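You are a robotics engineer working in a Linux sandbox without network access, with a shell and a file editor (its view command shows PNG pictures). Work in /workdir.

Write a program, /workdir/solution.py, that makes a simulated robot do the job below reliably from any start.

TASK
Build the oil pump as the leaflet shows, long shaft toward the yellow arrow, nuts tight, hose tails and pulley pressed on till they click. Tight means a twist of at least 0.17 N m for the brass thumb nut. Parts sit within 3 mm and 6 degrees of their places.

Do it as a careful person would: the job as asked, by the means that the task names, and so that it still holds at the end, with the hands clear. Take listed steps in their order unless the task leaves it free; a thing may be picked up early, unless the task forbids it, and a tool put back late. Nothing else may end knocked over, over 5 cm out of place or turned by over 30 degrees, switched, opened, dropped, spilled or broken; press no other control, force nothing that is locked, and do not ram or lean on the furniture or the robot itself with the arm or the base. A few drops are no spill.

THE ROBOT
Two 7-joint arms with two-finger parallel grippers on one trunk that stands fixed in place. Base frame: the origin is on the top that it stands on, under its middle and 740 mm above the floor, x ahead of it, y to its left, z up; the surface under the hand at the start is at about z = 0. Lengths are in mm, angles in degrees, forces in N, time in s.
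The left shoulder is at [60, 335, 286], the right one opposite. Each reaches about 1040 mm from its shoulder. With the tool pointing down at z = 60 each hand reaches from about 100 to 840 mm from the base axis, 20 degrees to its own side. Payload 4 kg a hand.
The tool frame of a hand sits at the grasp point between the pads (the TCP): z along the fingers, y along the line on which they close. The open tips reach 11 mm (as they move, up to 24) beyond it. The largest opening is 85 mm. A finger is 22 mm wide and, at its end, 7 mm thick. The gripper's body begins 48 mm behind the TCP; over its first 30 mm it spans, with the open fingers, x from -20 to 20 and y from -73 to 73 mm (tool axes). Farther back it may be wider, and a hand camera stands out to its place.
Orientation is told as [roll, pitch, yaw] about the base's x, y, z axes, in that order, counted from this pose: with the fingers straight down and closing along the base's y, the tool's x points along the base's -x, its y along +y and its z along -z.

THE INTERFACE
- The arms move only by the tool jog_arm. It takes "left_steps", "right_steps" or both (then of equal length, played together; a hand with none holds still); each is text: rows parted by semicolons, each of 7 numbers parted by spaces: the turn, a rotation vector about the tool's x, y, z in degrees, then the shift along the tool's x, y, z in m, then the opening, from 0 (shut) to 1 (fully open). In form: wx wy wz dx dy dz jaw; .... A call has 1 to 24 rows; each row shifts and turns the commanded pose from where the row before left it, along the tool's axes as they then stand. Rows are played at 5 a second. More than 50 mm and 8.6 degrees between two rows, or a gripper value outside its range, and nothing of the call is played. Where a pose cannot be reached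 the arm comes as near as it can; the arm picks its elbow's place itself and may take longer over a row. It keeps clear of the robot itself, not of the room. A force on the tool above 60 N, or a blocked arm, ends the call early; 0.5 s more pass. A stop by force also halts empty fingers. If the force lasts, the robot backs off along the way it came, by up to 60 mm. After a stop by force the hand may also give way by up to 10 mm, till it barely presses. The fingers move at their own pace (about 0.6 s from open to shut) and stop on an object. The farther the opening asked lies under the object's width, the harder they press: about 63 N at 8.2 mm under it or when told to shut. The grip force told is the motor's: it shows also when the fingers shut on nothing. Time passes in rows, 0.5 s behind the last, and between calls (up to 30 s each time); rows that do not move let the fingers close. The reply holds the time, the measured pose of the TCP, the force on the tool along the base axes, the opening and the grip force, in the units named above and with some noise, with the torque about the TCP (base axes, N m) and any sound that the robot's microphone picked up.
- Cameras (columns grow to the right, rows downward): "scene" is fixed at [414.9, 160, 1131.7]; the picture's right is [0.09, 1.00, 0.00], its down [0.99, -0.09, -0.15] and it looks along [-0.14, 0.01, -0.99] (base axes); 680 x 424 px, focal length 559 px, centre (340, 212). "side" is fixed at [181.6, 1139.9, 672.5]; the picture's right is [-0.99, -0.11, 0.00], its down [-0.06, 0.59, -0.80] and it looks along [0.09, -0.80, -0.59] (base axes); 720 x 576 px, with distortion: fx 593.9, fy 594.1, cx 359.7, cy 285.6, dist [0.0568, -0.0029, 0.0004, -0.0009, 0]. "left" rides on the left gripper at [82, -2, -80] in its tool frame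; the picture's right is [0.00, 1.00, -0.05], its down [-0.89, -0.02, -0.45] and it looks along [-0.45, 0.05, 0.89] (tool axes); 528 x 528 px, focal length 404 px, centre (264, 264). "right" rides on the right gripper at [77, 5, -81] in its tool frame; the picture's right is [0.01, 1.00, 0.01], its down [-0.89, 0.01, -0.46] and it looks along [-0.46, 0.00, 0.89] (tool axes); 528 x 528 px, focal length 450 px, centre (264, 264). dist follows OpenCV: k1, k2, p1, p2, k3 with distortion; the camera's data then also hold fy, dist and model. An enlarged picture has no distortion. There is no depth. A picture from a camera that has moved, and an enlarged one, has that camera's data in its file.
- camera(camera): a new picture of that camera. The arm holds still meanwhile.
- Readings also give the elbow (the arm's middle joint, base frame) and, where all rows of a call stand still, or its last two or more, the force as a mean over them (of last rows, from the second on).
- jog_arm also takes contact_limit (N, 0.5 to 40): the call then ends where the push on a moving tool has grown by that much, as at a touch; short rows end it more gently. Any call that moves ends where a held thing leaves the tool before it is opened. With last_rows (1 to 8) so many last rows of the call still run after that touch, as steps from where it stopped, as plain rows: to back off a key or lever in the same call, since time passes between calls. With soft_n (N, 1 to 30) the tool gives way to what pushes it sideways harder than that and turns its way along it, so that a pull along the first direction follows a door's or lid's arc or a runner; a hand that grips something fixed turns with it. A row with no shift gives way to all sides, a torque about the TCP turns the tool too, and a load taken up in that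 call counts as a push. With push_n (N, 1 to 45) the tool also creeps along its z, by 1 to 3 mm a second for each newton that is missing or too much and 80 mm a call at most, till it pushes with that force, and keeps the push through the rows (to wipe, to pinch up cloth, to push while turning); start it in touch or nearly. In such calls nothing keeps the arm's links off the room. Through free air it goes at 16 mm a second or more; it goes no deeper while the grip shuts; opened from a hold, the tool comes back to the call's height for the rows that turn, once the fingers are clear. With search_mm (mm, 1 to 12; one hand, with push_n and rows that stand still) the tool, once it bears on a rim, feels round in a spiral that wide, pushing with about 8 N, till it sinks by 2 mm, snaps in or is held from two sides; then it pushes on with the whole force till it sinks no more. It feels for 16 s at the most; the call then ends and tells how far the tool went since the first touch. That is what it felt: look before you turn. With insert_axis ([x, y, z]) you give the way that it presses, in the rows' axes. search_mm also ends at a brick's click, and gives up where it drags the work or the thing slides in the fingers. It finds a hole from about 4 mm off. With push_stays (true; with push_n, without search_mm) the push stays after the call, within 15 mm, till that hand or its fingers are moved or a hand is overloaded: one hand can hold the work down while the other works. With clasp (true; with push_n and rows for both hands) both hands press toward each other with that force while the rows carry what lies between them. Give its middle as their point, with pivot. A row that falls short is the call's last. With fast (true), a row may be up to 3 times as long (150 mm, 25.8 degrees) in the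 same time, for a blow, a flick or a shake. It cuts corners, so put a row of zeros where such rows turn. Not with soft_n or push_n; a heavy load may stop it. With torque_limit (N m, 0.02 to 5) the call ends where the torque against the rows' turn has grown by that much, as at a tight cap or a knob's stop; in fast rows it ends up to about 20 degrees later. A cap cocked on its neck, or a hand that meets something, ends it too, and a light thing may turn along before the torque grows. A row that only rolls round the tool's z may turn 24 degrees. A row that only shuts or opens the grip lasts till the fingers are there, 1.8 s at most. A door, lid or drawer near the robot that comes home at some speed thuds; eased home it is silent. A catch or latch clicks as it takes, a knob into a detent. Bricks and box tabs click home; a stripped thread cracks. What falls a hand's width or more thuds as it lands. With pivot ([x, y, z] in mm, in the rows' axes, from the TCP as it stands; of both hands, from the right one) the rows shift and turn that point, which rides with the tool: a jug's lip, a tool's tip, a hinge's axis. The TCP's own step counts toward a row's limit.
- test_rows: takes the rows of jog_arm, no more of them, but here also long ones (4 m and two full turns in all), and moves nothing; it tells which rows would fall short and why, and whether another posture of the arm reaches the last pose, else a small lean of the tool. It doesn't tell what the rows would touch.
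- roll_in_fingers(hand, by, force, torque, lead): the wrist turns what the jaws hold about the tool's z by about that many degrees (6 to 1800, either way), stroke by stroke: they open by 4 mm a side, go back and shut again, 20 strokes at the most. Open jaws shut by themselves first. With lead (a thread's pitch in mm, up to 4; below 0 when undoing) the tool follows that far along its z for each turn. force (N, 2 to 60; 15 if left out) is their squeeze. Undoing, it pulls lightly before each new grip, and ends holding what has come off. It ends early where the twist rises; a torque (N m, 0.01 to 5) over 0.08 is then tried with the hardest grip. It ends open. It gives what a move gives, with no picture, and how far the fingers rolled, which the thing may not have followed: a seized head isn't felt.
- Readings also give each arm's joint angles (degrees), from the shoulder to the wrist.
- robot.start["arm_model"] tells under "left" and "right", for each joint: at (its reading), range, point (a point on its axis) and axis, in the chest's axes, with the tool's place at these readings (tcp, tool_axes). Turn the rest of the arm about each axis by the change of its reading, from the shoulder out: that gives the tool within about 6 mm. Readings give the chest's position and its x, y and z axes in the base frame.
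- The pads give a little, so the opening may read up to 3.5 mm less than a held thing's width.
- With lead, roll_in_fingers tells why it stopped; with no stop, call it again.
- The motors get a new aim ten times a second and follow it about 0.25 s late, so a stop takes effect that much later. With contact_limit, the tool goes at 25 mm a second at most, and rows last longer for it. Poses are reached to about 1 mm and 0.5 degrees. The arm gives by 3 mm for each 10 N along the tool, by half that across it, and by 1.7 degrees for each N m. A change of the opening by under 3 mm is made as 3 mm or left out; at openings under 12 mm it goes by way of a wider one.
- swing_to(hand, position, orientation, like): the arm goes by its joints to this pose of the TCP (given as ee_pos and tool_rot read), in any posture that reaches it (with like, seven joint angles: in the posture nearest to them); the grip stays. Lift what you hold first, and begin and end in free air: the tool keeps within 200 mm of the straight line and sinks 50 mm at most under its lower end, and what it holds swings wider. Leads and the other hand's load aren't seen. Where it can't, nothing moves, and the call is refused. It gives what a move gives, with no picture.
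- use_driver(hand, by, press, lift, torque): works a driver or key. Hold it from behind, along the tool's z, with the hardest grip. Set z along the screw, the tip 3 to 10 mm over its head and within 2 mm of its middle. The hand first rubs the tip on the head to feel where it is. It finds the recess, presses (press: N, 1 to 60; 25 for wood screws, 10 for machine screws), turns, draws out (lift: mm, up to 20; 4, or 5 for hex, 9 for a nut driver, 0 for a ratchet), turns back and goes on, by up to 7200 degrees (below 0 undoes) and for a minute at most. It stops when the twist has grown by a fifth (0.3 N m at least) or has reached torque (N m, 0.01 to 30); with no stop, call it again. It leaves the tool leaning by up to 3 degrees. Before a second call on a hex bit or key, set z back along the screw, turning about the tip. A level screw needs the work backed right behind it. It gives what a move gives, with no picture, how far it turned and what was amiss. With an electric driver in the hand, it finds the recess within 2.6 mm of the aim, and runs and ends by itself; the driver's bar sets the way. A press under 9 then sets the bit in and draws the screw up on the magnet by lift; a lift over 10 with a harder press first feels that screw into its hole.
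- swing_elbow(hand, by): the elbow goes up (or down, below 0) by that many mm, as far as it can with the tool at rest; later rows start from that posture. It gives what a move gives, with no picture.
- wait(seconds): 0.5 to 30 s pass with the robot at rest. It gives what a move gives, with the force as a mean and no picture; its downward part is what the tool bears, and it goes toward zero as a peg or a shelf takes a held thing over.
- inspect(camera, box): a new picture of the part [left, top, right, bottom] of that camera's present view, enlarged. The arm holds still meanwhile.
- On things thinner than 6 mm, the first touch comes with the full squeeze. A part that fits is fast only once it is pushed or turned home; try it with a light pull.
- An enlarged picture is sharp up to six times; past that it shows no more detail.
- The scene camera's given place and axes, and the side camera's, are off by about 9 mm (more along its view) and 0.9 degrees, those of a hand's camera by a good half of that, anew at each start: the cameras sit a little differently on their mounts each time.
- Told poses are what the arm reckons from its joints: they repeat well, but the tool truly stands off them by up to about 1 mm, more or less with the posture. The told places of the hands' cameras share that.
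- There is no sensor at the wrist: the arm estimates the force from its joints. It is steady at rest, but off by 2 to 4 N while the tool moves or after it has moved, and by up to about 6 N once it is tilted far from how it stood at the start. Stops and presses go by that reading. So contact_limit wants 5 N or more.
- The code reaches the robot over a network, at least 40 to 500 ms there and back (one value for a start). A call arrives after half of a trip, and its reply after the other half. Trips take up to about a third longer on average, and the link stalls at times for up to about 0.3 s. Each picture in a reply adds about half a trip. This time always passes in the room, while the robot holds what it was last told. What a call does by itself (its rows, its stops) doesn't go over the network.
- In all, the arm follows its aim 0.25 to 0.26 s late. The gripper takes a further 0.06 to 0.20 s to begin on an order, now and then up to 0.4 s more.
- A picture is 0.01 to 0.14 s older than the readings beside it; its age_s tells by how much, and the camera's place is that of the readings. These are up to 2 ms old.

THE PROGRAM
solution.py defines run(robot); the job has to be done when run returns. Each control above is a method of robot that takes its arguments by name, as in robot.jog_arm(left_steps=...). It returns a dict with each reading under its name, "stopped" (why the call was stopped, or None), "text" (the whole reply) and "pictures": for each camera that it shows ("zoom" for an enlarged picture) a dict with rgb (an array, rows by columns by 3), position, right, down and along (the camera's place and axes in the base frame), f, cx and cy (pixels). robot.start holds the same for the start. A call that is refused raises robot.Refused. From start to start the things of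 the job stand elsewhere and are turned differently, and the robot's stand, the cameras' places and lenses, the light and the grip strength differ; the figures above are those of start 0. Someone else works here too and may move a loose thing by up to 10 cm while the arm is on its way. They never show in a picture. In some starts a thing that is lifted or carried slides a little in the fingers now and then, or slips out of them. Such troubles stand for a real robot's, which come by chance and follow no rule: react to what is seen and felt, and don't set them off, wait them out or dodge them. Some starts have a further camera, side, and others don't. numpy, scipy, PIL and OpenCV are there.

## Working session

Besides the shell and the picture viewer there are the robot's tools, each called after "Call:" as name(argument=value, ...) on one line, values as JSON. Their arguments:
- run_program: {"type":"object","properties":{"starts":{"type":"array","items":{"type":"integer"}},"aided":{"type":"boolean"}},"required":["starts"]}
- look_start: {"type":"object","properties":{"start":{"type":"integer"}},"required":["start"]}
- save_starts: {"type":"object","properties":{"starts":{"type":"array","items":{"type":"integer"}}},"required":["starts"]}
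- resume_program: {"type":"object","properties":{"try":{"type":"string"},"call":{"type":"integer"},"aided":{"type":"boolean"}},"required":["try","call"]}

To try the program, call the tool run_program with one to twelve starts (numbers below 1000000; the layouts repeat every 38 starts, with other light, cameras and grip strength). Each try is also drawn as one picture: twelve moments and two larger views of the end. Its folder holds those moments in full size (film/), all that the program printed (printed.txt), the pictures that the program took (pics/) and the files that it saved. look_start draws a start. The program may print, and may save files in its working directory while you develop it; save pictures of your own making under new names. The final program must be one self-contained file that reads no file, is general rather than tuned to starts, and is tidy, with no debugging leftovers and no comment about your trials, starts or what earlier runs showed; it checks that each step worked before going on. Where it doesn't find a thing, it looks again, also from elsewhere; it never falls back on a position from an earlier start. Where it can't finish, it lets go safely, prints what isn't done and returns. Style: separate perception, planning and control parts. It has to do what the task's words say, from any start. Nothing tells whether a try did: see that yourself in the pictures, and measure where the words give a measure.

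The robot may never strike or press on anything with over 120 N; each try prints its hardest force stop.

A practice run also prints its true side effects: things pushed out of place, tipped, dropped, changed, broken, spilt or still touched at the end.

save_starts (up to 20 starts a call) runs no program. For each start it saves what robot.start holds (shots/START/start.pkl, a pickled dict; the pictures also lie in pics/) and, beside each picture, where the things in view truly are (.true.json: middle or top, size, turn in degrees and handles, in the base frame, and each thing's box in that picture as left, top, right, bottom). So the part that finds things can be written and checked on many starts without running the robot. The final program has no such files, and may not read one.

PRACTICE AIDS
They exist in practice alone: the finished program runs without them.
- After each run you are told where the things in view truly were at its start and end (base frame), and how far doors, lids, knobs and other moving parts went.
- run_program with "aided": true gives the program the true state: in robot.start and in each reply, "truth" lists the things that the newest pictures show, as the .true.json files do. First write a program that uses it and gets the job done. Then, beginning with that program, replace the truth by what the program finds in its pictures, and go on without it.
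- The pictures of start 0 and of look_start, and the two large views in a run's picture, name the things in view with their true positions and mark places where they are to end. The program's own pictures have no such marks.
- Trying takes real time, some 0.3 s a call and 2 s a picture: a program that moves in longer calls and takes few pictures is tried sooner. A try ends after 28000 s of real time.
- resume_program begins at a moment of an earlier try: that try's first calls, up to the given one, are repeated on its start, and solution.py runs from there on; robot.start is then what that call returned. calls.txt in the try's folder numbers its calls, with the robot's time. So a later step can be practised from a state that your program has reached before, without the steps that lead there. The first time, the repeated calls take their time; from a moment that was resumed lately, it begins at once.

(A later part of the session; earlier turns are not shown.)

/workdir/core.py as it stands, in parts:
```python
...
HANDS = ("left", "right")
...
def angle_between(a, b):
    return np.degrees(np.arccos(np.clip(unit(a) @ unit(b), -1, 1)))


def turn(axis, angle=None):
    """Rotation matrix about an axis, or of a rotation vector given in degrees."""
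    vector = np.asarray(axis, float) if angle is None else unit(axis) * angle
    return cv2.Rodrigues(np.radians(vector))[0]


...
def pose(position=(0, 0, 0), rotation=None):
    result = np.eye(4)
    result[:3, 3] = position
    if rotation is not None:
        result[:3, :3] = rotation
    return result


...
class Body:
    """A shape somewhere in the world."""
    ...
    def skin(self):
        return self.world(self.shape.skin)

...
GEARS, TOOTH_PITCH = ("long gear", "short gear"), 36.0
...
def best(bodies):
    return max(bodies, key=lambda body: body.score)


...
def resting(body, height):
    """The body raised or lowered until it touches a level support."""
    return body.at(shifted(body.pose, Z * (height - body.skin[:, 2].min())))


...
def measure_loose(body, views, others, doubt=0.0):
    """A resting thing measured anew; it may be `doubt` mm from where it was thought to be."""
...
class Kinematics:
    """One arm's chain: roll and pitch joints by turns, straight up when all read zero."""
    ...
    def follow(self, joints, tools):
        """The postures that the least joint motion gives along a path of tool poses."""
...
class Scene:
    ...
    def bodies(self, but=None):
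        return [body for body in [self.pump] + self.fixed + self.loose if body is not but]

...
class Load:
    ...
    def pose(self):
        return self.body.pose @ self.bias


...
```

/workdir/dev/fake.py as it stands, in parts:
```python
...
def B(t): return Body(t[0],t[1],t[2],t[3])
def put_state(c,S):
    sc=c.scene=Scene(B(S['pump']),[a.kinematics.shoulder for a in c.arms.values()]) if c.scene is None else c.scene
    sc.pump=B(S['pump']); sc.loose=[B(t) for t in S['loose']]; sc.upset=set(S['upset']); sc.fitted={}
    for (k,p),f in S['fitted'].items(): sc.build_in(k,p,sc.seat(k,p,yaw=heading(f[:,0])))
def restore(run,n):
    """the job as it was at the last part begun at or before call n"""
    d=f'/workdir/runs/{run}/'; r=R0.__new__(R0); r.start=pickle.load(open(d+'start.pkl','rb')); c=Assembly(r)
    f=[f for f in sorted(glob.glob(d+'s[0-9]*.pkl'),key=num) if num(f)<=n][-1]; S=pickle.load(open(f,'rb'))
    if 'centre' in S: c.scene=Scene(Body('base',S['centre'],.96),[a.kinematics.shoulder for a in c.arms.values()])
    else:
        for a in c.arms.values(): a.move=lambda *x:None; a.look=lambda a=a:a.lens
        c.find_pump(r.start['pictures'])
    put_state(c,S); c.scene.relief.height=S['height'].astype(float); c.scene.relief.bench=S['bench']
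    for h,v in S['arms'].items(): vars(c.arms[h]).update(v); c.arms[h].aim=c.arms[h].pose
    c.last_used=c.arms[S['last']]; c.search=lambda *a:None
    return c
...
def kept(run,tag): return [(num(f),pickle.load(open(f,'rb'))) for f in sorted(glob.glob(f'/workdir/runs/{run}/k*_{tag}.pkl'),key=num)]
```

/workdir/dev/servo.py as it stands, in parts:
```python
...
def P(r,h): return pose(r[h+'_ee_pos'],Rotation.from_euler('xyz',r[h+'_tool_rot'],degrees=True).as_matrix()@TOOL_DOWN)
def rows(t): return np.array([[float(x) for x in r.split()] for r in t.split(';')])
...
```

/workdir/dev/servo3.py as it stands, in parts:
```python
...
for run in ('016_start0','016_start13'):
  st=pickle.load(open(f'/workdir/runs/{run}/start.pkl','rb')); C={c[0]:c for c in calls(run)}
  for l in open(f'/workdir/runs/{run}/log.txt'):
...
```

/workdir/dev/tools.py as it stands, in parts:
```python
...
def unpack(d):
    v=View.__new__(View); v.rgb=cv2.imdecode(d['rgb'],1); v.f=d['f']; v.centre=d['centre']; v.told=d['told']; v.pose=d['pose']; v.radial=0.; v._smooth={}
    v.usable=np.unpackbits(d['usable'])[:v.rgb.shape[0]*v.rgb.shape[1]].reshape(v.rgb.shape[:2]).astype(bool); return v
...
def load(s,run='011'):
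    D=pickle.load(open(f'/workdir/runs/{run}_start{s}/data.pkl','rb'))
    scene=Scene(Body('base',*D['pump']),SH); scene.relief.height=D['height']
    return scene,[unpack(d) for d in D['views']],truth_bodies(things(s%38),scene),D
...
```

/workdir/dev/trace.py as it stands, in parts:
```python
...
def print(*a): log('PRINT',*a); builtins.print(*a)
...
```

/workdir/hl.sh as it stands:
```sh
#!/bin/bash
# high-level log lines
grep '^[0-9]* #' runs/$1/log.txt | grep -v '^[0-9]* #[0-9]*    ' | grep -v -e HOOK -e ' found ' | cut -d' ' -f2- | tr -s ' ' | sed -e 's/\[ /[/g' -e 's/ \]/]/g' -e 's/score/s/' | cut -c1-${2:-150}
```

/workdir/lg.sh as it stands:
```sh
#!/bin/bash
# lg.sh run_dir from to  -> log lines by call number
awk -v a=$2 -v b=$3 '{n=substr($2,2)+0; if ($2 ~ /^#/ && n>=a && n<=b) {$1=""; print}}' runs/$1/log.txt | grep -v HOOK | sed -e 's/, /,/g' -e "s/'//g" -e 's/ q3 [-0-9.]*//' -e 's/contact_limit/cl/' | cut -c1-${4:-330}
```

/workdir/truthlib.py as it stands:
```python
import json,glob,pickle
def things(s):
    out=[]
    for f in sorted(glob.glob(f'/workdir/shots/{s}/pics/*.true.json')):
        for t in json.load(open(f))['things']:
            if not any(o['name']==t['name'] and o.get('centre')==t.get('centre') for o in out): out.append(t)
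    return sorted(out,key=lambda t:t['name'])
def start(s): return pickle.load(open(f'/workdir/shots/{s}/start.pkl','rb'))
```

View /workdir/v/a.png

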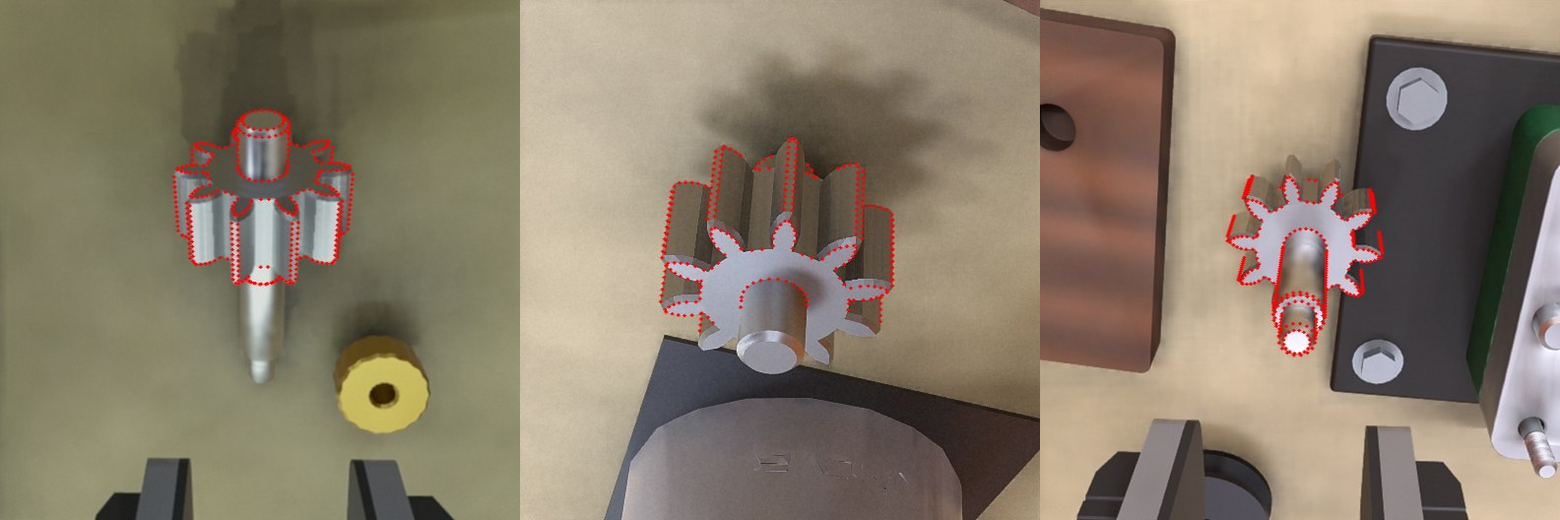

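```bash
cd /workdir && export OMP_NUM_THREADS=1 && cat src/40_kin.py | sed -n 1,100p && cat > dev/q4.py <<'E'
from fake import *
import os
np.set_printoptions(precision=1)
for run in sorted(os.listdir('/workdir/runs')):
  if not os.path.exists(f'/workdir/runs/{run}/start.pkl') or not kept(run,'loose'): continue
  c=restore(run,999)
  for n,d in kept(run,'loose'):
    if 'gear' not in d['b'][0]: continue
    put_state(c,d); b=B(d['b']); o=[x for x in c.scene.bodies() if x.kind!=b.kind or np.linalg.norm(x.middle-b.middle)>3]; v=unpack(d['view'])
    print(run,n,b.kind,round(angle_between(b.axis,Z)),[round(best(measure_loose(resting(Body(k,b.pose,b.scale),b.skin[:,2].min()),[v],o,q) for q in (0,9)).score,2) for k in GEARS])
E
cd dev && python3 q4.py
```

```text
# ======================================================================================
# Planning
# ======================================================================================

COLUMN, UPPER_ARM = 9, 17      # an arm's spheres up to these cover its column, and its upper arm and elbow


class Kinematics:
    """One arm's chain: roll and pitch joints by turns, straight up when all read zero."""

    def __init__(self, start, hand):
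        model = start["arm_model"][hand]
        chest = pose(start["chest position"], np.array(start["chest axes"], float).T)
        points = apply(chest, model["point"])
        axes = unit(np.array(model["axis"], float) @ chest[:3, :3].T)
        undo = np.eye(4)
        self.points, self.axes = np.zeros((7, 3)), np.zeros((7, 3))
        for k, reading in enumerate(model["at"]):
            self.points[k], self.axes[k] = apply(undo, points[k]), undo[:3, :3] @ axes[k]
            undo = undo @ self._about(points[k], axes[k], -reading)
        self.tool = undo @ chest @ pose(model["tcp"], np.array(model["tool_axes"], float).T)
        self.limits = np.array(model["range"], float)
        self.signs = np.sign([axis[1 if k % 2 else 2] for k, axis in enumerate(self.axes)])
        self.shoulder = np.array([*self.points[0, :2], self.points[1, 2]])
        self.upper, self.fore = np.diff(self.points[[1, 3, 5], 2])
        self.hand = self.tool[2, 3] - self.points[5, 2]
        self.sideways = self.points[5, 1] - self.points[0, 1]

    @staticmethod
    def _about(point, axis, angle):
        rotation = turn(axis * angle)
        return pose(point - rotation @ point, rotation)

    def forward(self, joints):
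        """The tool's pose, and a point on each joint's axis, and the axes."""
        frame, points, axes = np.eye(4), [], []
        for point, axis, angle in zip(self.points, self.axes, joints):
            points.append(apply(frame, point))
            axes.append(frame[:3, :3] @ axis)
            frame = frame @ self._about(point, axis, angle)
        return frame @ self.tool, np.array(points), np.array(axes)

    def posture(self, tool):
        """Joint angles with the elbow up for a tool pose; the stretched arm's if it is too far."""
        wrist = tool[:3, 3] - self.hand * tool[:3, 2] - self.shoulder
        out = np.sqrt(max(wrist[0] ** 2 + wrist[1] ** 2 - self.sideways ** 2, 1.0))
        swing = heading(wrist) - np.degrees(np.arctan2(self.sideways, out))
        cosine = (out ** 2 + wrist[2] ** 2 - self.upper ** 2 - self.fore ** 2) / (2 * self.upper * self.fore)
        bend = np.arccos(np.clip(cosine, -1, 1))
        lean = np.arctan2(out, wrist[2]) - np.arctan2(self.fore * np.sin(bend), self.upper + self.fore * np.cos(bend))
        forearm = turn(Z * swing) @ turn(Y * np.degrees(lean + bend))
        rest = forearm.T @ tool[:3, :3] @ self.tool[:3, :3].T
        roll, pitch = heading(rest[:, 2]), np.degrees(np.arccos(np.clip(rest[2, 2], -1, 1)))
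        spin = heading([-rest[2, 0], rest[2, 1]])
        if abs(roll) > 125:
            roll, pitch, spin = roll + 180, -pitch, spin + 180
        return wrap(self.signs * np.array([swing, np.degrees(lean), 0, np.degrees(bend), roll, pitch, spin]))

    def margin(self, joints):
        """Degrees to spare at the tightest joint; the rolls need room for the elbow's drift."""
        below = joints - self.limits[:, 0] - (10, 5, 10, 16, 20, 6, 22)
        above = self.limits[:, 1] - joints - (10, 5, 10, 4, 20, 6, 22)
        return min(below.min(), above.min())

    def trespass(self, tool):
        """How near the hand and the forearm come to the axis of the other arm's column."""
        wrist = apply(tool, (0, 0, -self.hand))
        points = np.vstack([np.linspace(self.shoulder, wrist, 9), apply(tool, [(40, 0, -100), (0, 0, -45)])])
        return np.linalg.norm((points - self.shoulder * (1, -1, 1))[:, :2], axis=1).min()

    def follow(self, joints, tools):
        """The postures that the least joint motion gives along a path of tool poses."""
        postures = []
        for goal in tools:
            for _ in range(2):
                tool, points, axes = self.forward(joints)
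                jacobian = np.vstack([np.cross(axes, tool[:3, 3] - points).T / 1000, axes.T])
                error = np.r_[(goal[:3, 3] - tool[:3, 3]) / 1000,
                              np.radians(turn_vector(goal[:3, :3] @ tool[:3, :3].T))]
                step = jacobian.T @ np.linalg.solve(jacobian @ jacobian.T + 1e-5 * np.eye(6), error)
                joints = joints + np.degrees(step)
            postures.append(joints)
        return postures

    def keeps_elbow_up(self, joints, tools):
        postures = np.array(self.follow(joints, tools))
        inside = (postures > self.limits[:, 0] + 3) & (postures < self.limits[:, 1] - 3)
        return inside.all() and abs(postures[:, 2]).max() < 40 and abs(postures[-1, 2]) < 25

    def spheres(self, joints):
        """Centres and radii of spheres that cover the arm from its foot to the fingertips."""
        tool, points, _ = self.forward(joints)
        corners = [self.shoulder * (1, 1, 0), self.shoulder, points[3], points[5], apply(tool, (0, 0, -150))]
        links = [np.linspace(a, b, n, endpoint=False) for a, b, n in zip(corners, corners[1:], (6, 8, 6, 3))]
        hand = apply(tool, [(20, 0, -150), (70, 0, -100), (0, 0, -90), (0, 0, -45), (0, 0, 0)])
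        return np.vstack(links + [hand]), np.r_[np.full(23, 52.0), 65, 32, 72, 72, 50]


014_start0 202 long gear 0 [0.73, 0.64]
014_start0 219 short gear 0 [0.59, 0.83]
014_start10 215 long gear 0 [0.56, 0.55]
014_start10 236 short gear 0 [0.61, 0.89]
017_start1 251 long gear 0 [0.76, 0.66]
017_start1 269 short gear 0 [0.51, 0.74]
017_start1 286 short gear 90 [0.5, 0.71]
017_start13 230 long gear 0 [0.58, 0.51]
017_start13 252 short gear 0 [0.57, 0.84]
017_start24 197 long gear 107 [0.56, 0.57]
017_start24 311 long gear 108 [0.59, 0.59]
017_start24 414 long gear 108 [0.57, 0.59]
017_start24 626 long gear 108 [0.56, 0.59]
017_start4 220 long gear 0 [0.73, 0.62]
017_start4 240 short gear 0 [0.8, 0.79]
017_start4 251 short gear 0 [0.79, 0.79]
017_start4 260 short gear 0 [0.8, 0.79]
017_start4 283 short gear 0 [0.81, 0.8]
017_start4 314 short gear 0 [0.82, 0.81]
017_start4 339 short gear 0 [0.81, 0.8]
017_start4 348 short gear 0 [0.8, 0.8]
017_start4 364 short gear 0 [0.79, 0.79]
```

```bash
cd /workdir && ./hl.sh 017_start1 125 | grep -v -e ' pump ' -e 'held False' | sed -e 's/ open [0-9.]* width [0-9.]*//' | head -150
```

```text
#21 calibrated left [319.4 99.14 26.56] 84.231 0.936 0.916
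#47 calibrated right [319.58 98.98 26.76] 84.176 0.939 0.855
#68 ===== bush (18, 0)
#68 chosen left cost 36.589 direct True tilt 0.0 [212.32 -201.67 2.29]
#71 recognise bush -> bush [-1.06 0.29 -0.04] ang 0.062 tilt 0.0 s 0.901
#78 held True [0.29 -0.09 0.26] [-0.08 -0.02 0.02] s 0.917
#82 lowered True [17.59 -0.18 -7.57]
#85 seated bush [-0.02 -0.03 0.29] [0.04 -0.07 0.] s 0.951
#89 felt rise 0.004
#89 ===== bush (-18, 0)
#89 chosen right cost 65.804 direct True tilt 30.0 [154.04 -259.49 2.09]
#92 recognise bush -> bush [-0.99 0.02 -0.03] ang 0.031 tilt 0.0 s 0.875
#99 held True [0.08 0.66 0.11] [-0.37 -0.02 0.21] s 0.862
#115 lowered True [-19.07 -1.18 -5.31]
#118 seated bush [-0.01 0.02 0.46] [-0.07 -0.12 -0.] s 0.875
#124 felt rise 0.855
#124 ===== dowel (52, 0)
#124 chosen right cost 22.293 direct True tilt 0.0 [345.39 -171.68 20.18]
#126 recognise dowel -> dowel [-0.53 0.03 0.01] ang 0.014 tilt 0.0 s 0.829
#133 held True [0.3 -0.29 1.08] [-0.13 -0.43 -0.01] s 0.822
#148 lowered True [51.8 0.37 -16.57]
#151 seated dowel [-0.04 0.04 7.12] [0.28 -0.28 0.] s 0.805
#162 felt rise -0.314
#162 ===== dowel (-52, 0)
#162 chosen left cost 18.308 direct True tilt 0.0 [349.41 -213.85 20.18]
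#169 recognise dowel -> dowel [-0.69 0.33 0.01] ang 0.009 tilt 0.0 s 0.783
#176 held True [0.17 0.02 0.15] [-0.1 0.01 -0.02] s 0.79
#189 lowered True [-52.35 -0.37 -14.12]
#192 seated dowel [-0.03 -0.1 5.44] [0.08 -0.15 -0.] s 0.84
#202 felt rise -0.207
#202 ===== case (0, 0)
#202 chosen left cost 16.663 direct True tilt 0.004 [517.7 339.49 4.89]
#204 recognise case -> case [0.32 -0.17 -0.1] ang 0.19 tilt 0.003 s 0.953
#209 PRINT Trying again: the gear case was not gripped.
#216 chosen left cost 19.261 direct True tilt 0.002 [461.89 260.29 4.87]
#218 recognise case -> case [0.04 0.33 -0.09] ang 0.04 tilt 0.003 s 0.932
#225 PRINT Trying again: the gear case slipped out of the fingers.
#232 chosen left cost 16.676 direct True tilt 0.001 [448.09 286.33 4.88]
#234 recognise case -> case [0.36 0.85 -0.07] ang 0.026 tilt 0.0 s 0.94
#241 held True [0.37 0.14 0.39] [-0.1 -0.01 -0.06] s 0.732
#245 lowered True [0.04 -0.13 0.44]
#249 seated case [-0.01 -0.26 -0.42] [0.06 0.29 0.19] s 0.867
#249 ===== long gear (18, 0)
#249 chosen left cost 35.817 direct True tilt 0.0 [266.25 -326.53 35.78]
#251 recognise long gear -> long gear [-0.8 -0.12 -0.04] ang 0.37 tilt 0.002 s 0.762
#258 held True [0.49 0.22 0.51] [-0.01 -0. 0.1] s 0.678
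#262 lowered True [17.31 -0.52 -12.49]
#266 seated long gear [-0.07 -0.02 0.65] [-0.01 0.05 -0.49] s 0.868
#266 ===== short gear (-18, 0)
#266 chosen right cost 21.58 direct True tilt 0.0 [380.91 -342.26 16.97]
#269 recognise short gear -> short gear [-0.39 -0.11 -0.02] ang 0.102 tilt 0.0 s 0.744
#276 PRINT Trying again: the short shaft gear slipped out of the fingers.
#283 chosen right cost 121.377 direct True tilt 45.203 [324.39 -327.01 15.26]
#286 recognise short gear -> short gear [-0.01 0.13 0.] ang 0.546 tilt 89.925 s 0.714
#295 held True [0.27 -0.36 0.19] [0.45 0.03 -0.14] s 0.934
#299 lowered True [-16.91 0.6 -12.62]
#303 seated short gear [-0.01 0.04 1.11] [-0.02 -0.09 0.39] s 0.974
#303 ===== cover (0, 0)
#303 chosen left cost 59.722 direct True tilt 30.001 [188.31 490.03 7.86]
#308 recognise cover -> cover [-0.18 -0.18 -0.05] ang 0.031 tilt 0.001 s 0.553
#323 chosen left cost 38.007 direct True tilt 15.0 [291.04 433.35 7.62]
#325 recognise cover -> cover [0.4 0.83 -0.08] ang 0.31 tilt 0.003 s 0.605
#334 held True [-0.15 0.15 -0.12] [-0.1 0.01 -0.22] s 0.519
#341 lowered True [-0.28 -0.94 21.46]
#345 seated cover [-0.03 0.14 0.5] [-0.45 -0.1 0.17] s 0.506
#345 ===== nut (50, 34)
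#345 chosen right cost 20.605 direct True tilt 0.0 [421.65 83.36 5.14]
#349 recognise nut -> nut [0.53 0.38 0.] ang 0.005 tilt 0.0 s 0.761
#356 held True [-0.11 0.27 -0.06] [0.11 0. 0.] s 0.871
#363 lowered True [50.71 33.69 38.4]
#410 seated nut [0.02 0.12 0.82] [-0.34 0.09 -0.] s 0.875
#410 ===== nut (-50, -34)
#410 chosen left cost 22.646 direct True tilt 0.0 [376.63 379.78 5.61]
#413 recognise nut -> nut [0.78 0.38 0.] ang 0.009 tilt 0.0 s 0.884
#420 PRINT Trying again: the brass thumb nut slipped out of the fingers.
#427 chosen right cost 23.54 direct True tilt 0.0 [208.49 155.57 5.38]
#431 recognise nut -> nut [-0.17 0.55 -0.] ang 0.001 tilt 0.0 s 0.812
#438 held True [-0.31 0.27 -0.2] [0.04 -0.01 0.02] s 0.805
#445 lowered True [-49.44 -34.52 38.67]
#502 seated nut [-0.04 -0.01 1.35] [-0.03 -0.13 -0.01] s 0.896
#502 ===== nut (50, -34)
#502 chosen right cost 28.682 direct True tilt 0.0 [253.28 160.05 5.57]
#507 recognise nut -> nut [0.11 0.04 0.01] ang 0.01 tilt 0.0 s 0.875
#516 held True [-0.31 -0.22 -0.25] [0.03 0. -0.01] s 0.852
#520 lowered True [50.17 -34.15 38.29]
#575 seated nut [0.02 0. 1.45] [-0.04 0.2 -0.] s 0.815
#575 ===== nut (-50, 34)
#575 chosen right cost 113.503 direct False tilt 60.234 [340.92 476.68 7.5]
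#580 recognise nut -> nut [-0.01 0.86 0.] ang 0.182 tilt 90.171 s 0.747
#585 put down
#587 held True [0.09 0.26 -0.08] [-0.01 2.2 0.09] s 0.836
#592 chosen right cost 14.978 direct True tilt 0.0 [500. -330. 5.58]
#594 recognise nut -> nut [0.64 0.94 0.] ang 0.008 tilt 0.0 s 0.744
#601 held True [-0.33 0.26 -0.23] [-0.05 0. -0.01] s 0.832
#608 lowered True [-49.93 33.55 38.37]
#651 seated nut [-0. 0. 1.35] [-0.13 0.05 -0.01] s 0.757
#651 ===== hose tail (0, 32)
#651 chosen left cost 104.072 direct True tilt 35.954 [461.46 -132.46 3.6]
#660 recognise hose tail -> hose tail [-0.56 0.54 -0.] ang 0.985 tilt 96.15 s 0.749
#667 held True [0.29 -0.15 0.23] [-0.11 0.01 -0.06] s 0.665
#677 lowered True [-1.55 33.98 18.95]
#680 seated hose tail [-0.03 0.1 0.5] [-0.52 -0.19 -0.41] s 0.669
#680 ===== hose tail (0, -32)
#680 chosen right cost 159.687 direct True tilt 36.035 [183.35 35.03 3.52]
#686 recognise hose tail -> hose tail [-1.93 0.71 0.] ang 1.393 tilt 95.758 s 0.824
#696 held True [-0. -0.61 -0.06] [-0.02 -0.01 0.04] s 0.442
#707 lowered True [-0.73 -30.67 22.23]
#710 seated hose tail [-0.04 0.12 0.02] [-0.28 0.13 44.74] s 0.727
#710 ===== pulley (18, 0)
#710 chosen left cost 43.061 direct True tilt 0.0 [151.19 -85.39 3.39]
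#717 recognise pulley -> pulley [0.1 -0.47 -0.04] ang 0.057 tilt 0.001 s 0.874
#724 PRINT Trying again: the belt pulley slipped out of the fingers.
#731 chosen left cost 41.784 direct True tilt 0.0 [135.64 -92.09 3.07]
#733 recognise pulley -> pulley [0.04 0.46 -0.03] ang 0.037 tilt 0.001 s 0.893
#742 held True [-0.37 0.53 -0.34] [-0.06 -0.06 0.08] s 0.815
#749 lowered True [18.13 -0.41 62.82]
#752 seated pulley [0.13 0.07 0.49] [0.01 0.17 0.03] s 0.804
```

```bash
cd /workdir && ./lg.sh 017_start1 363 372 260; echo ...; ./lg.sh 017_start1 400 410 330; echo; ./lg.sh 017_start1 576 594 220
```

```text
 #363 jog_ r 4 {cl: 8} t 756.3 [293.1,148.7,96.0] [0.1,0.6,-65.8] F [-0.7,0.0,0.2] M [0.0,-0.09,0.16] o 21.6 41.6 stopped in row 3 (right hand): the force on the tool changed by as much as was asked; the commanded pose now lies on the rows line,as far along as
 #363 lowered True [50.71 33.69 38.4 ]
 #364 jog_ r 19 t 761.3 [291.7,150.1,95.9] [0.1,0.6,150.2] F [-2.2,-0.5,1.0] M [-0.05,-0.14,0.14] o 21.6 41.5
 #365 jog_ r 1 t 762.5 [291.7,150.1,95.9] [0.0,0.6,150.1] F [-0.5,0.5,-1.3] M [-0.02,-0.12,0.11] o 21.6 42.2
 #366 jog_ r 1 t 763.9 [291.5,151.0,95.7] [0.0,0.6,150.1] F [-0.5,-0.1,-1.1] M [0.01,-0.11,0.07] o 31.7 0.1
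 #367 jog_ r 3 t 765.5 [293.0,149.1,91.1] [-0.1,-0.1,150.1] F [-1.2,1.0,-0.3] M [-0.07,-0.18,0.05] o 31.7 0.0
 #368 jog_ r 14 t 770.3 [293.1,149.0,91.6] [0.1,-0.3,60.4] F [-0.8,0.4,-1.3] M [-0.21,-0.1,-0.03] o 31.7 0.1
 #369 jog_ r 1 t 771.7 [292.4,148.8,91.3] [0.1,-0.2,60.1] F [-1.3,1.3,-0.5] M [-0.21,-0.03,-0.08] o 21.6 42.2
 #370 jog_ r 13 {torque_limit: 0.45} t 776.9 [293.0,149.2,90.6] [-0.2,0.0,170.1] F [-0.6,0.1,-1.4] M [0.14,-0.22,-0.05] o 21.6 42.0
 #371 jog_ r 1 t 779.0 [292.3,149.3,90.8] [-0.1,0.0,170.1] F [-0.5,1.5,-1.1] M [-0.15,-0.01,-0.12] o 31.7 0.0
 #372 jog_ r 13 t 783.4 [292.7,149.2,91.4] [0.1,0.0,60.5] F [-1.2,0.8,-1.4] M [-0.02,-0.07,-0.05] o 31.7 0.1
...
 #400 jog_ r 13 t 872.4 [293.3,149.0,91.2] [0.1,-0.3,60.4] F [-0.1,0.5,-0.9] M [-0.13,-0.03,-0.06] o 31.2 0.1
 #401 jog_ r 1 t 874.0 [292.6,149.4,91.0] [0.0,-0.2,60.1] F [-1.4,1.3,-0.3] M [-0.12,-0.11,0.02] o 21.6 42.0
 #402 jog_ r 13 {torque_limit: 0.45} t 879.0 [292.9,149.3,90.2] [-0.3,-0.1,169.9] F [0.4,1.3,-4.0] M [0.05,-0.05,0.03] o 21.6 42.2
 #403 jog_ r 1 t 881.3 [293.0,149.3,91.1] [-0.3,0.0,169.9] F [-1.3,0.3,-0.6] M [0.08,-0.22,-0.04] o 31.7 0.1
 #404 jog_ r 13 t 885.6 [292.8,149.1,90.9] [0.2,-0.3,60.3] F [0.3,0.1,-1.0] M [-0.02,0.01,0.04] o 31.7 0.0
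 #405 jog_ r 1 t 887.0 [292.7,149.1,90.9] [0.2,-0.2,60.1] F [-0.1,0.7,0.0] M [-0.08,-0.03,0.02] o 23.7 41.8
 #406 jog_ r 13 {torque_limit: 0.45} t 889.6 [292.1,149.6,90.4] [0.1,0.1,-13.2] F [-1.4,1.2,-0.3] M [-0.17,-0.15,-0.21] o 21.6 41.8 stopped in row 5 (right hand): the torque grew by the amount asked =M
 #407 jog_ r 10 {torque_limit: 0.45} t 891.3 [291.6,149.8,90.4] [0.0,0.1,-15.9] F [-0.2,0.3,-0.7] M [-0.01,-0.11,0.07] o 22.1 42.2 stopped in row 3 (right hand): the torque grew by the amount asked =M
 #408 jog_ r 1 t 892.8 [291.7,149.9,90.4] [0.0,0.1,-16.1] F [-0.8,0.4,-1.1] M [-0.21,-0.14,-0.11] o 32.0 0.1
 #409 jog_ r 4 t 894.6 [291.4,149.5,135.7] [0.1,0.1,-16.1] F [-0.7,1.2,-1.5] M [-0.12,-0.07,-0.07] o 32.0 0.2
 #410 pump [ 0.45 0.35 -0.02] score 0.702
 #410 seated nut [0.02 0.12 0.82] [-0.34 0.09 -0. ] score 0.875
 #410 ===== nut (-50,-34)
 #410 chosen left cost 22.646 direct True open 37.481 width 23.481 tilt 0.0 [376.63 379.78 5.61]

 #576 jog_ r 3 t 1329.8 [357.2,142.6,185.6] [0.3,0.3,38.5] F [-0.8,0.1,-0.8] M [-0.07,0.02,-0.04] o 38.0 0.1
 #577 swin r 1 {position: [329.04,310.25,185.75],orientation: [31.03,11.34,-38.56],like: [66.4,38.5,0.0,84.1,-4.2,24.7,75.2]} t 1334.1 [329.3,310.6,186.0] [31.1,11.5,-38.5] F [-1.0,0.2,-1.0] M [-0.03,-0.29,-0.01] o 38.0 
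 #578 swin r 1 {position: [300.52,382.53,185.75],orientation: [-0.0,60.23,-113.22],like: [73.8,44.0,0.0,98.3,-15.6,-23.2,10.9]} t 1338.5 [300.8,382.2,185.3] [-0.2,60.3,-113.4] F [-2.6,-1.7,-2.0] M [0.41,-0.47,0.0] o 38.0
 #579 jog_ r 5 t 1340.5 [300.3,382.7,62.1] [-0.2,60.3,-113.4] F [-1.3,0.0,-1.0] M [0.12,-0.34,0.21] o 38.0 0.1
 #580 recognise nut -> nut [-0.01 0.86 0. ] ang 0.182 tilt 90.171 score 0.747
 #581 jog_ r 2 {cl: 12} t 1343.8 [312.5,410.9,44.6] [-0.1,60.3,-113.3] F [-1.1,-1.4,-1.5] M [0.31,-0.46,0.19] o 38.0 0.0
 #582 jog_ r 12 {cl: 9} t 1347.2 [331.7,455.6,17.7] [-0.1,60.4,-113.3] F [-1.0,-0.1,-0.5] M [0.04,-0.47,0.11] o 38.0 0.1
 #583 jog_ r 1 t 1348.9 [331.3,455.2,17.3] [-0.1,60.3,-113.3] F [-0.3,0.0,0.1] M [-0.02,-0.31,0.2] o 21.6 41.9
 #584 held False [-0.14 0.49 1.4 ] [ 0.02 -0.03 -0.51] score 0.794
 #585 jog_ r 6 t 1352.1 [331.6,455.2,41.7] [-0.1,60.3,-113.3] F [-1.4,-0.5,-2.2] M [0.26,-0.3,-0.02] o 21.6 41.8
 #585 put down
 #586 jog_ r 24 t 1359.4 [494.0,-321.8,56.5] [0.4,-29.9,-60.0] F [-1.3,0.3,-1.6] M [-0.01,-0.16,0.12] o 21.6 41.7
 #587 held True [ 0.09 0.26 -0.08] [-0.01 2.2 0.09] score 0.836
 #588 jog_ r 3 {cl: 9} t 1362.3 [493.9,-319.8,42.4] [0.6,-32.3,-60.3] F [-1.3,0.9,-1.4] M [-0.12,-0.12,0.29] o 21.6 42.0
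 #589 jog_ r 8 {cl: 6} t 1364.9 [494.3,-319.5,31.0] [0.9,-32.4,-60.5] F [-0.4,1.6,3.5] M [-0.31,-0.08,0.1] o 21.6 42.5
 #590 jog_ r 1 t 1366.2 [494.5,-318.5,30.8] [0.9,-32.4,-60.5] F [-0.8,0.1,-0.2] M [-0.06,0.01,0.11] o 21.6 41.8
 #591 jog_ r 1 t 1367.6 [494.4,-318.6,30.7] [0.8,-32.4,-60.4] F [-0.9,-0.1,-0.8] M [-0.05,-0.02,0.12] o 29.6 0.1
 #592 jog_ r 4 t 1369.4 [495.1,-317.6,76.4] [0.9,-32.4,-60.5] F [-1.6,0.7,-2.6] M [-0.34,-0.16,0.02] o 29.6 0.0
 #592 chosen right cost 14.978 direct True open 37.481 width 23.481 tilt 0.0 [ 500. -330. 5.58]
 #593 jog_ r 10 t 1372.7 [499.6,-329.3,119.0] [-0.1,0.1,-90.2] F [-0.8,1.1,-0.6] M [-0.21,-0.18,0.09] o 37.7 0.0
 #594 recognise nut -> nut [0.64 0.94 0. ] ang 0.008 tilt 0.0 score 0.744
```

```bash
cd /workdir && ls runs/017_start1/film/ && ls runs/017_start1/pics | head -5 && ls runs/017_start1/pics | wc -l && python3 - <<'E'
import glob,json
last=None
for f in sorted(glob.glob('runs/017_start1/pics/*.true.json')):
    d=json.load(open(f)); 
    print(f, str(d)[:300]); break
E
```

```text
00_0s.png
01_43s.png
02_105s.png
03_179s.png
04_277s.png
05_388s.png
06_617s.png
07_854s.png
08_1058s.png
09_1238s.png
10_1527s.png
11_1755s.png
000_left.json
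000_left.png
000_right.json
000_right.png
000_scene.json
300
```

View /workdir/runs/017_start1/film.png

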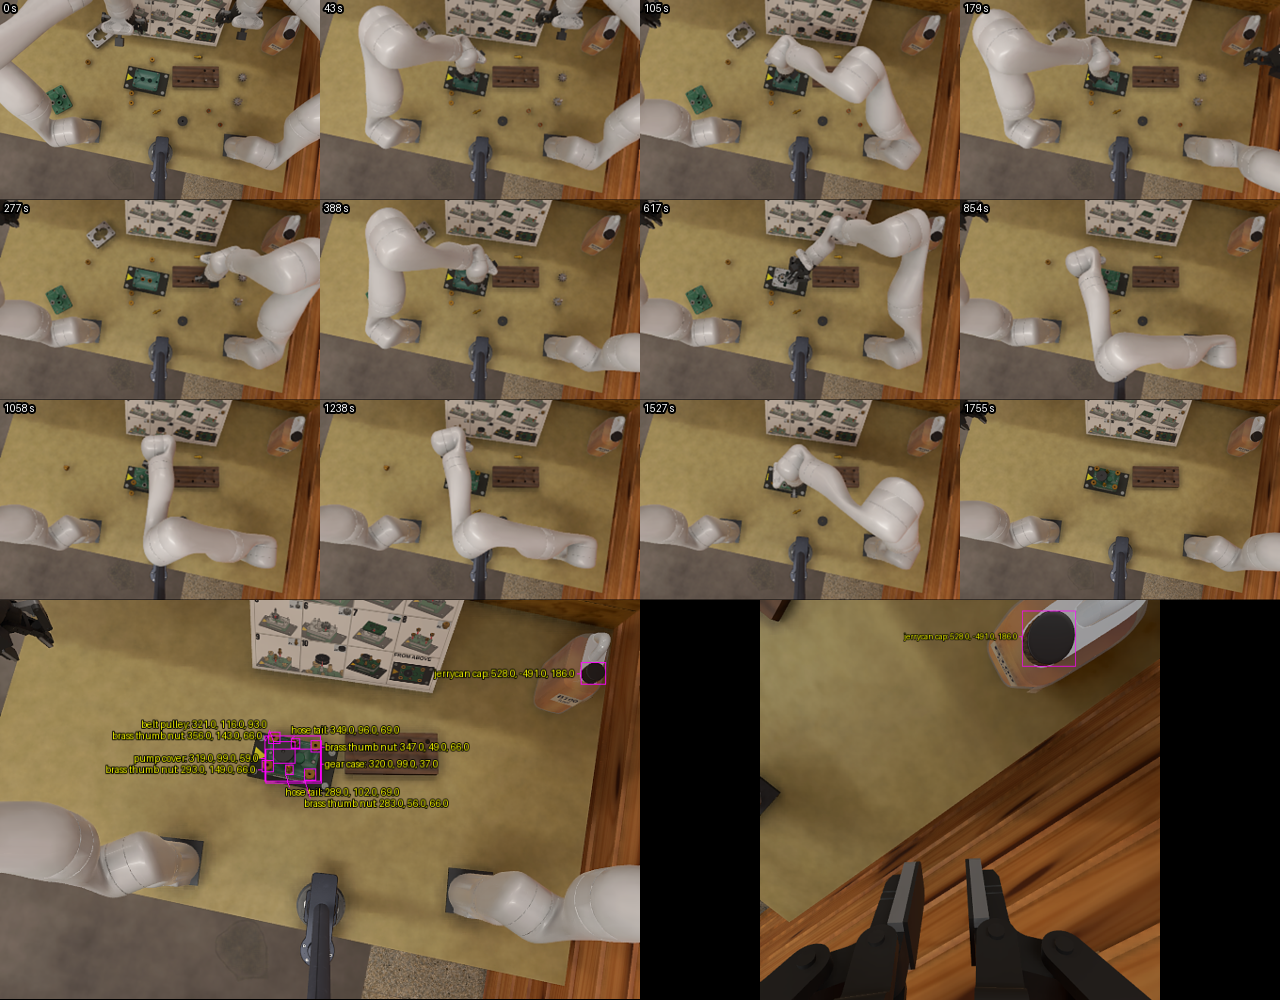

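```bash
cd /workdir && cat dev/servo.py | head -12 && cat > dev/jq.py <<'E'
import sys,pickle,numpy as np
def calls(run):
    f=open(f'/workdir/runs/{run}/calls.pkl','rb'); out=[]
    while True:
        try: out.append(pickle.load(f))
        except EOFError: return out
if __name__=='__main__':
  a,b=int(sys.argv[2]),int(sys.argv[3]); last={}
  for n,name,k,r in calls(sys.argv[1]):
    if a<=n<=b and name in('jog_arm','swing_to','swing_elbow'):
        h=k.get('hand') or ('left' if 'left_steps' in k else 'right'); q=np.array(r[h+'_joint angles'])
        if h in last and abs(q-last[h]).max()<6: continue
        last[h]=q
        print(n,name[:3],h[0],k.get(h+'_steps','').count(';')+1,round(r['t']),np.rint(r[h+'_ee_pos']).astype(int),np.rint(r[h+'_tool_rot']).astype(int),'q',np.rint(q).astype(int),'el',np.rint(r[h+'_elbow']).astype(int),(r['stopped'] or '')[:60])
E
python3 dev/jq.py 017_start1 280 305; python3 dev/jq.py 017_start1 345 450
```

```text
import sys,pickle; sys.path.insert(0,'/workdir')
from core import *
np.set_printoptions(suppress=True,precision=1,linewidth=200,floatmode='fixed')
def calls(run):
    f=open(f'/workdir/runs/{run}/calls.pkl','rb'); out=[]
    while True:
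        try: out.append(pickle.load(f))
        except EOFError: return out
def P(r,h): return pose(r[h+'_ee_pos'],Rotation.from_euler('xyz',r[h+'_tool_rot'],degrees=True).as_matrix()@TOOL_DOWN)
def rows(t): return np.array([[float(x) for x in r.split()] for r in t.split(';')])
if __name__=='__main__':
    run,h,a,b=sys.argv[1],sys.argv[2],int(sys.argv[3]),int(sys.argv[4])
284 jog r 16 584 [ 421 -356   91] [  2 -43 162] q [-7 54  2 79 -6 90 -6] el [ 398 -379  532] 
288 jog r 11 592 [ 357 -337   26] [ -1 -46 162] q [-8 57  1 93 -8 76 -4] el [ 409 -387  514] 
292 jog r 5 599 [ 358 -338  208] [ -1 -46 163] q [-9 39  1 88 -8 98 -6] el [ 321 -375  613] 
293 swi r 1 608 [325  73 207] [  0  44 -50] q [ 28  34  -4  97 -46  66 125] el [ 270 -224  635] 
294 jog r 4 610 [325  73 111] [  0  44 -50] q [ 27  44  -5 101 -50  57 137] el [ 322 -201  589] 
304 jog r 16 628 [ 339 -406  368] [   0    0 -115] q [ 9 -4 23 99  1 85 78] el [  32 -340  706] 
346 jog l 15 722 [388 520 370] [   0    0 -150] q [-11   9  23  86  -3  86   4] el [125 349 701] 
347 jog r 15 726 [421  82 116] [  0   0 -45] q [46 43 -5 80  5 57 83] el [ 261 -128  595] 
351 jog r 11 734 [422  83  29] [  0   0 -45] q [46 50 -4 83  4 47 83] el [ 288 -100  555] 
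355 jog r 8 741 [292 149 119] [  0   0 -66] q [64 40  0 84  0 55 50] el [186 -88 607] 
364 jog r 19 761 [292 150  96] [  0   1 150] q [ 86  47  38  86 -31  58 -70] el [ 87 -22 572] 
368 jog r 14 770 [293 149  92] [ 0  0 60] q [ 33  59 -63  84  55  70 137] el [ 366 -141  505] 
370 jog r 13 777 [293 149  91] [  0   0 170] q [ 94  54  57  87 -48  66 -38] el [ 42  11 532] 
372 jog r 13 783 [293 149  91] [ 0  0 60] q [ 32  63 -69  84  60  74 134] el [ 381 -141  482] 
374 jog r 13 790 [293 149  90] [  0   0 170] q [ 97  57  65  87 -54  71 -33] el [ 24  26 507] 
376 jog r 13 796 [293 150  92] [ 0  0 60] q [ 33  60 -63  84  55  70 137] el [ 366 -140  504] 
378 jog r 13 802 [293 149  90] [  0   0 170] q [ 95  54  59  87 -49  67 -37] el [ 39  14 527] 
380 jog r 13 808 [293 149  91] [ 0  0 60] q [ 33  60 -64  84  56  71 136] el [ 369 -141  499] 
382 jog r 13 815 [293 149  90] [  0   0 170] q [ 96  56  62  87 -52  69 -35] el [ 30  21 517] 
384 jog r 13 822 [292 150  92] [ 0  0 60] q [ 33  60 -62  84  54  70 137] el [ 366 -140  504] 
386 jog r 13 828 [293 150  90] [  0   0 170] q [ 95  54  59  87 -50  67 -37] el [ 39  15 526] 
388 jog r 13 834 [293 149  91] [ 0  0 60] q [ 33  59 -62  84  54  69 137] el [ 365 -140  505] 
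390 jog r 13 840 [293 149  90] [  0   0 170] q [ 95  54  59  87 -49  67 -36] el [ 37  14 527] 
392 jog r 13 847 [293 150  91] [ 0  0 60] q [ 34  59 -62  84  54  70 137] el [ 365 -139  505] 
394 jog r 13 854 [292 150  90] [  0   0 170] q [ 95  54  59  87 -49  67 -37] el [ 37  15 526] 
396 jog r 13 860 [292 150  92] [ 0  0 60] q [ 34  59 -62  84  54  70 137] el [ 364 -139  505] 
398 jog r 13 866 [293 149  91] [  0   0 170] q [ 95  54  59  87 -50  67 -36] el [ 37  15 526] 
400 jog r 13 872 [293 149  91] [ 0  0 60] q [ 33  59 -62  84  54  69 137] el [ 365 -140  505] 
402 jog r 13 879 [293 149  90] [  0   0 170] q [ 95  54  59  87 -50  67 -37] el [ 38  15 526] 
404 jog r 13 886 [293 149  91] [ 0  0 60] q [ 33  59 -62  84  54  69 137] el [ 365 -140  505] 
406 jog r 13 890 [292 150  90] [  0   0 -13] q [ 58  44 -11  85   9  52  96] el [219 -89 592] stopped in row 5 (right hand): the torque grew by the amount
409 jog r 4 895 [291 150 136] [  0   0 -16] q [ 57  40 -11  82   8  58  93] el [ 210 -106  609] 
411 jog r 16 901 [ 438 -331  370] [   0    0 -100] q [10  9 13 85 -2 86 82] el [ 125 -324  701] 
412 jog l 9 904 [376 380 119] [  0   0 165] q [ -2  19   8 126  -4  36  28] el [197 341 684] 
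414 jog l 2 907 [377 380  83] [  0   0 165] q [ -4  24   6 128  -6  28  30] el [232 348 670] 
415 jog l 11 910 [377 380  28] [  0   0 165] q [ -6  33   4 130  -7  17  32] el [288 361 638] 
419 jog l 12 917 [401 295 144] [  0   0 172] q [ 11  18   6 120  -3  42   6] el [189 311 686] stopped in row 5 (left hand): the held thing left the tool; 
421 jog l 8 922 [347 330 273] [  4  15 150] q [  0  -7  14 122 -14  58  51] el [ 11 336 704] 
428 swi l 1 934 [328 599 370] [  0   0 145] q [-46   9   0  85   0  86  80] el [103 381 701] 
430 jog r 17 940 [208 155 117] [ 0  0 15] q [ 60  40 -21  89  16  54 109] el [ 198 -100  610] 
433 jog r 12 947 [209 157  30] [ 0  0 15] q [ 62  48 -18  93  20  43 106] el [212 -58 569] 
437 jog r 14 956 [346  48 120] [  0   0 -66] q [53 34  0 97  0 49 62] el [ 208 -146  634] 
446 jog r 18 976 [346  50  96] [  0   0 158] q [ 76  40  36  98 -29  52 -49] el [134 -66 605] 
450 jog r 13 985 [347  49  90] [ 0  0 48] q [ 16  60 -70  97  60  70 127] el [ 409 -242  504] 
```

```bash
cd /workdir && export OMP_NUM_THREADS=1 && cat > dev/q5.py <<'E'
from servo import *
import os
np.set_printoptions(precision=0,floatmode='maxprec')
for run in sys.argv[1:]:
  S=pickle.load(open(f'/workdir/runs/{run}/start.pkl','rb')); K={h:Kinematics(S,h) for h in HANDS}
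  prev=S; errs=[]; shown=0
  for n,name,k,r in calls(run):
    if name=='jog_arm' and not r['stopped']:
        h='left' if 'left_steps' in k else 'right'; T=P(prev,h); path=[]; R=rows(k[h+'_steps'])
        for w in R: T=T@pose(w[3:6]*1000,turn(w[:3])); path.append(T)
        q0=np.array(prev[h+'_joint angles']); q=K[h].follow(q0,path)[-1]; q1=np.array(r[h+'_joint angles'])
        if abs(q1-q0).max()>30:
            errs.append(q1[2]-q[2]); pure=abs(R[:,3:6]).max()<1e-4
            if abs(q1[2]-q[2])>10 and not (pure and shown>3):
                shown+=pure
                print(n,h[0],len(R),'dt %.1f'%(r['t']-prev['t']),'maxturn %.1f'%abs(R[:,2]).max(),q0,'pred',q[[2,6]],'got',q1[[2,6]])
    if 'left_ee_pos' in r: prev=r
  print(run,np.percentile(np.abs(errs),[50,75,90]))
E
cd dev && python3 q5.py 017_start1 017_start13 017_start24
```

```text
368 r 14 dt 4.8 maxturn 19.3 [ 85.  47.  38.  87. -32.  58. -69.] pred [-32. 154.] got [-63. 137.]
370 r 13 dt 5.2 maxturn 19.2 [ 33.  59. -62.  84.  54.  70. 137.] pred [ -4. -76.] got [ 57. -38.]
372 r 13 dt 4.4 maxturn 19.2 [ 94.  54.  57.  87. -48.  66. -38.] pred [ -5. 173.] got [-69. 134.]
374 r 13 dt 5.2 maxturn 19.2 [ 32.  63. -68.  84.  59.  74. 134.] pred [-13. -83.] got [ 65. -33.]
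692 r 5 dt 2.7 maxturn 0.0 [ 18.  44. -30. 135. -96.  15.  -4.] pred [-22. -63.] got [-10. -60.]
017_start1 [61. 67. 72.]
313 l 14 dt 5.1 maxturn 19.3 [ 51.  55. -38.  70.  33.  66.  83.] pred [  27. -150.] got [  65. -131.]
315 l 13 dt 4.4 maxturn 19.2 [  98.   61.   65.   73.  -54.   77. -131.] pred [11. 91.] got [-55.  55.]
317 l 13 dt 4.6 maxturn 19.2 [ 46.  60. -54.  70.  48.  72.  55.] pred [   2. -164.] got [  66. -131.]
319 l 13 dt 4.5 maxturn 19.2 [  98.   62.   66.   73.  -56.   78. -131.] pred [14. 92.] got [-60.  52.]
627 r 21 dt 3.5 maxturn 8.3 [  1.  31.  -0.  45.   4. 102. -62.] pred [-14. -29.] got [  1. -32.]
680 r 24 dt 4.9 maxturn 8.2 [-18.  23.  -1.  57.   0. 100.  39.] pred [-31. 115.] got [  5. 103.]
017_start13 [56. 65. 97.]
017_start24 [1. 2. 2.]
```

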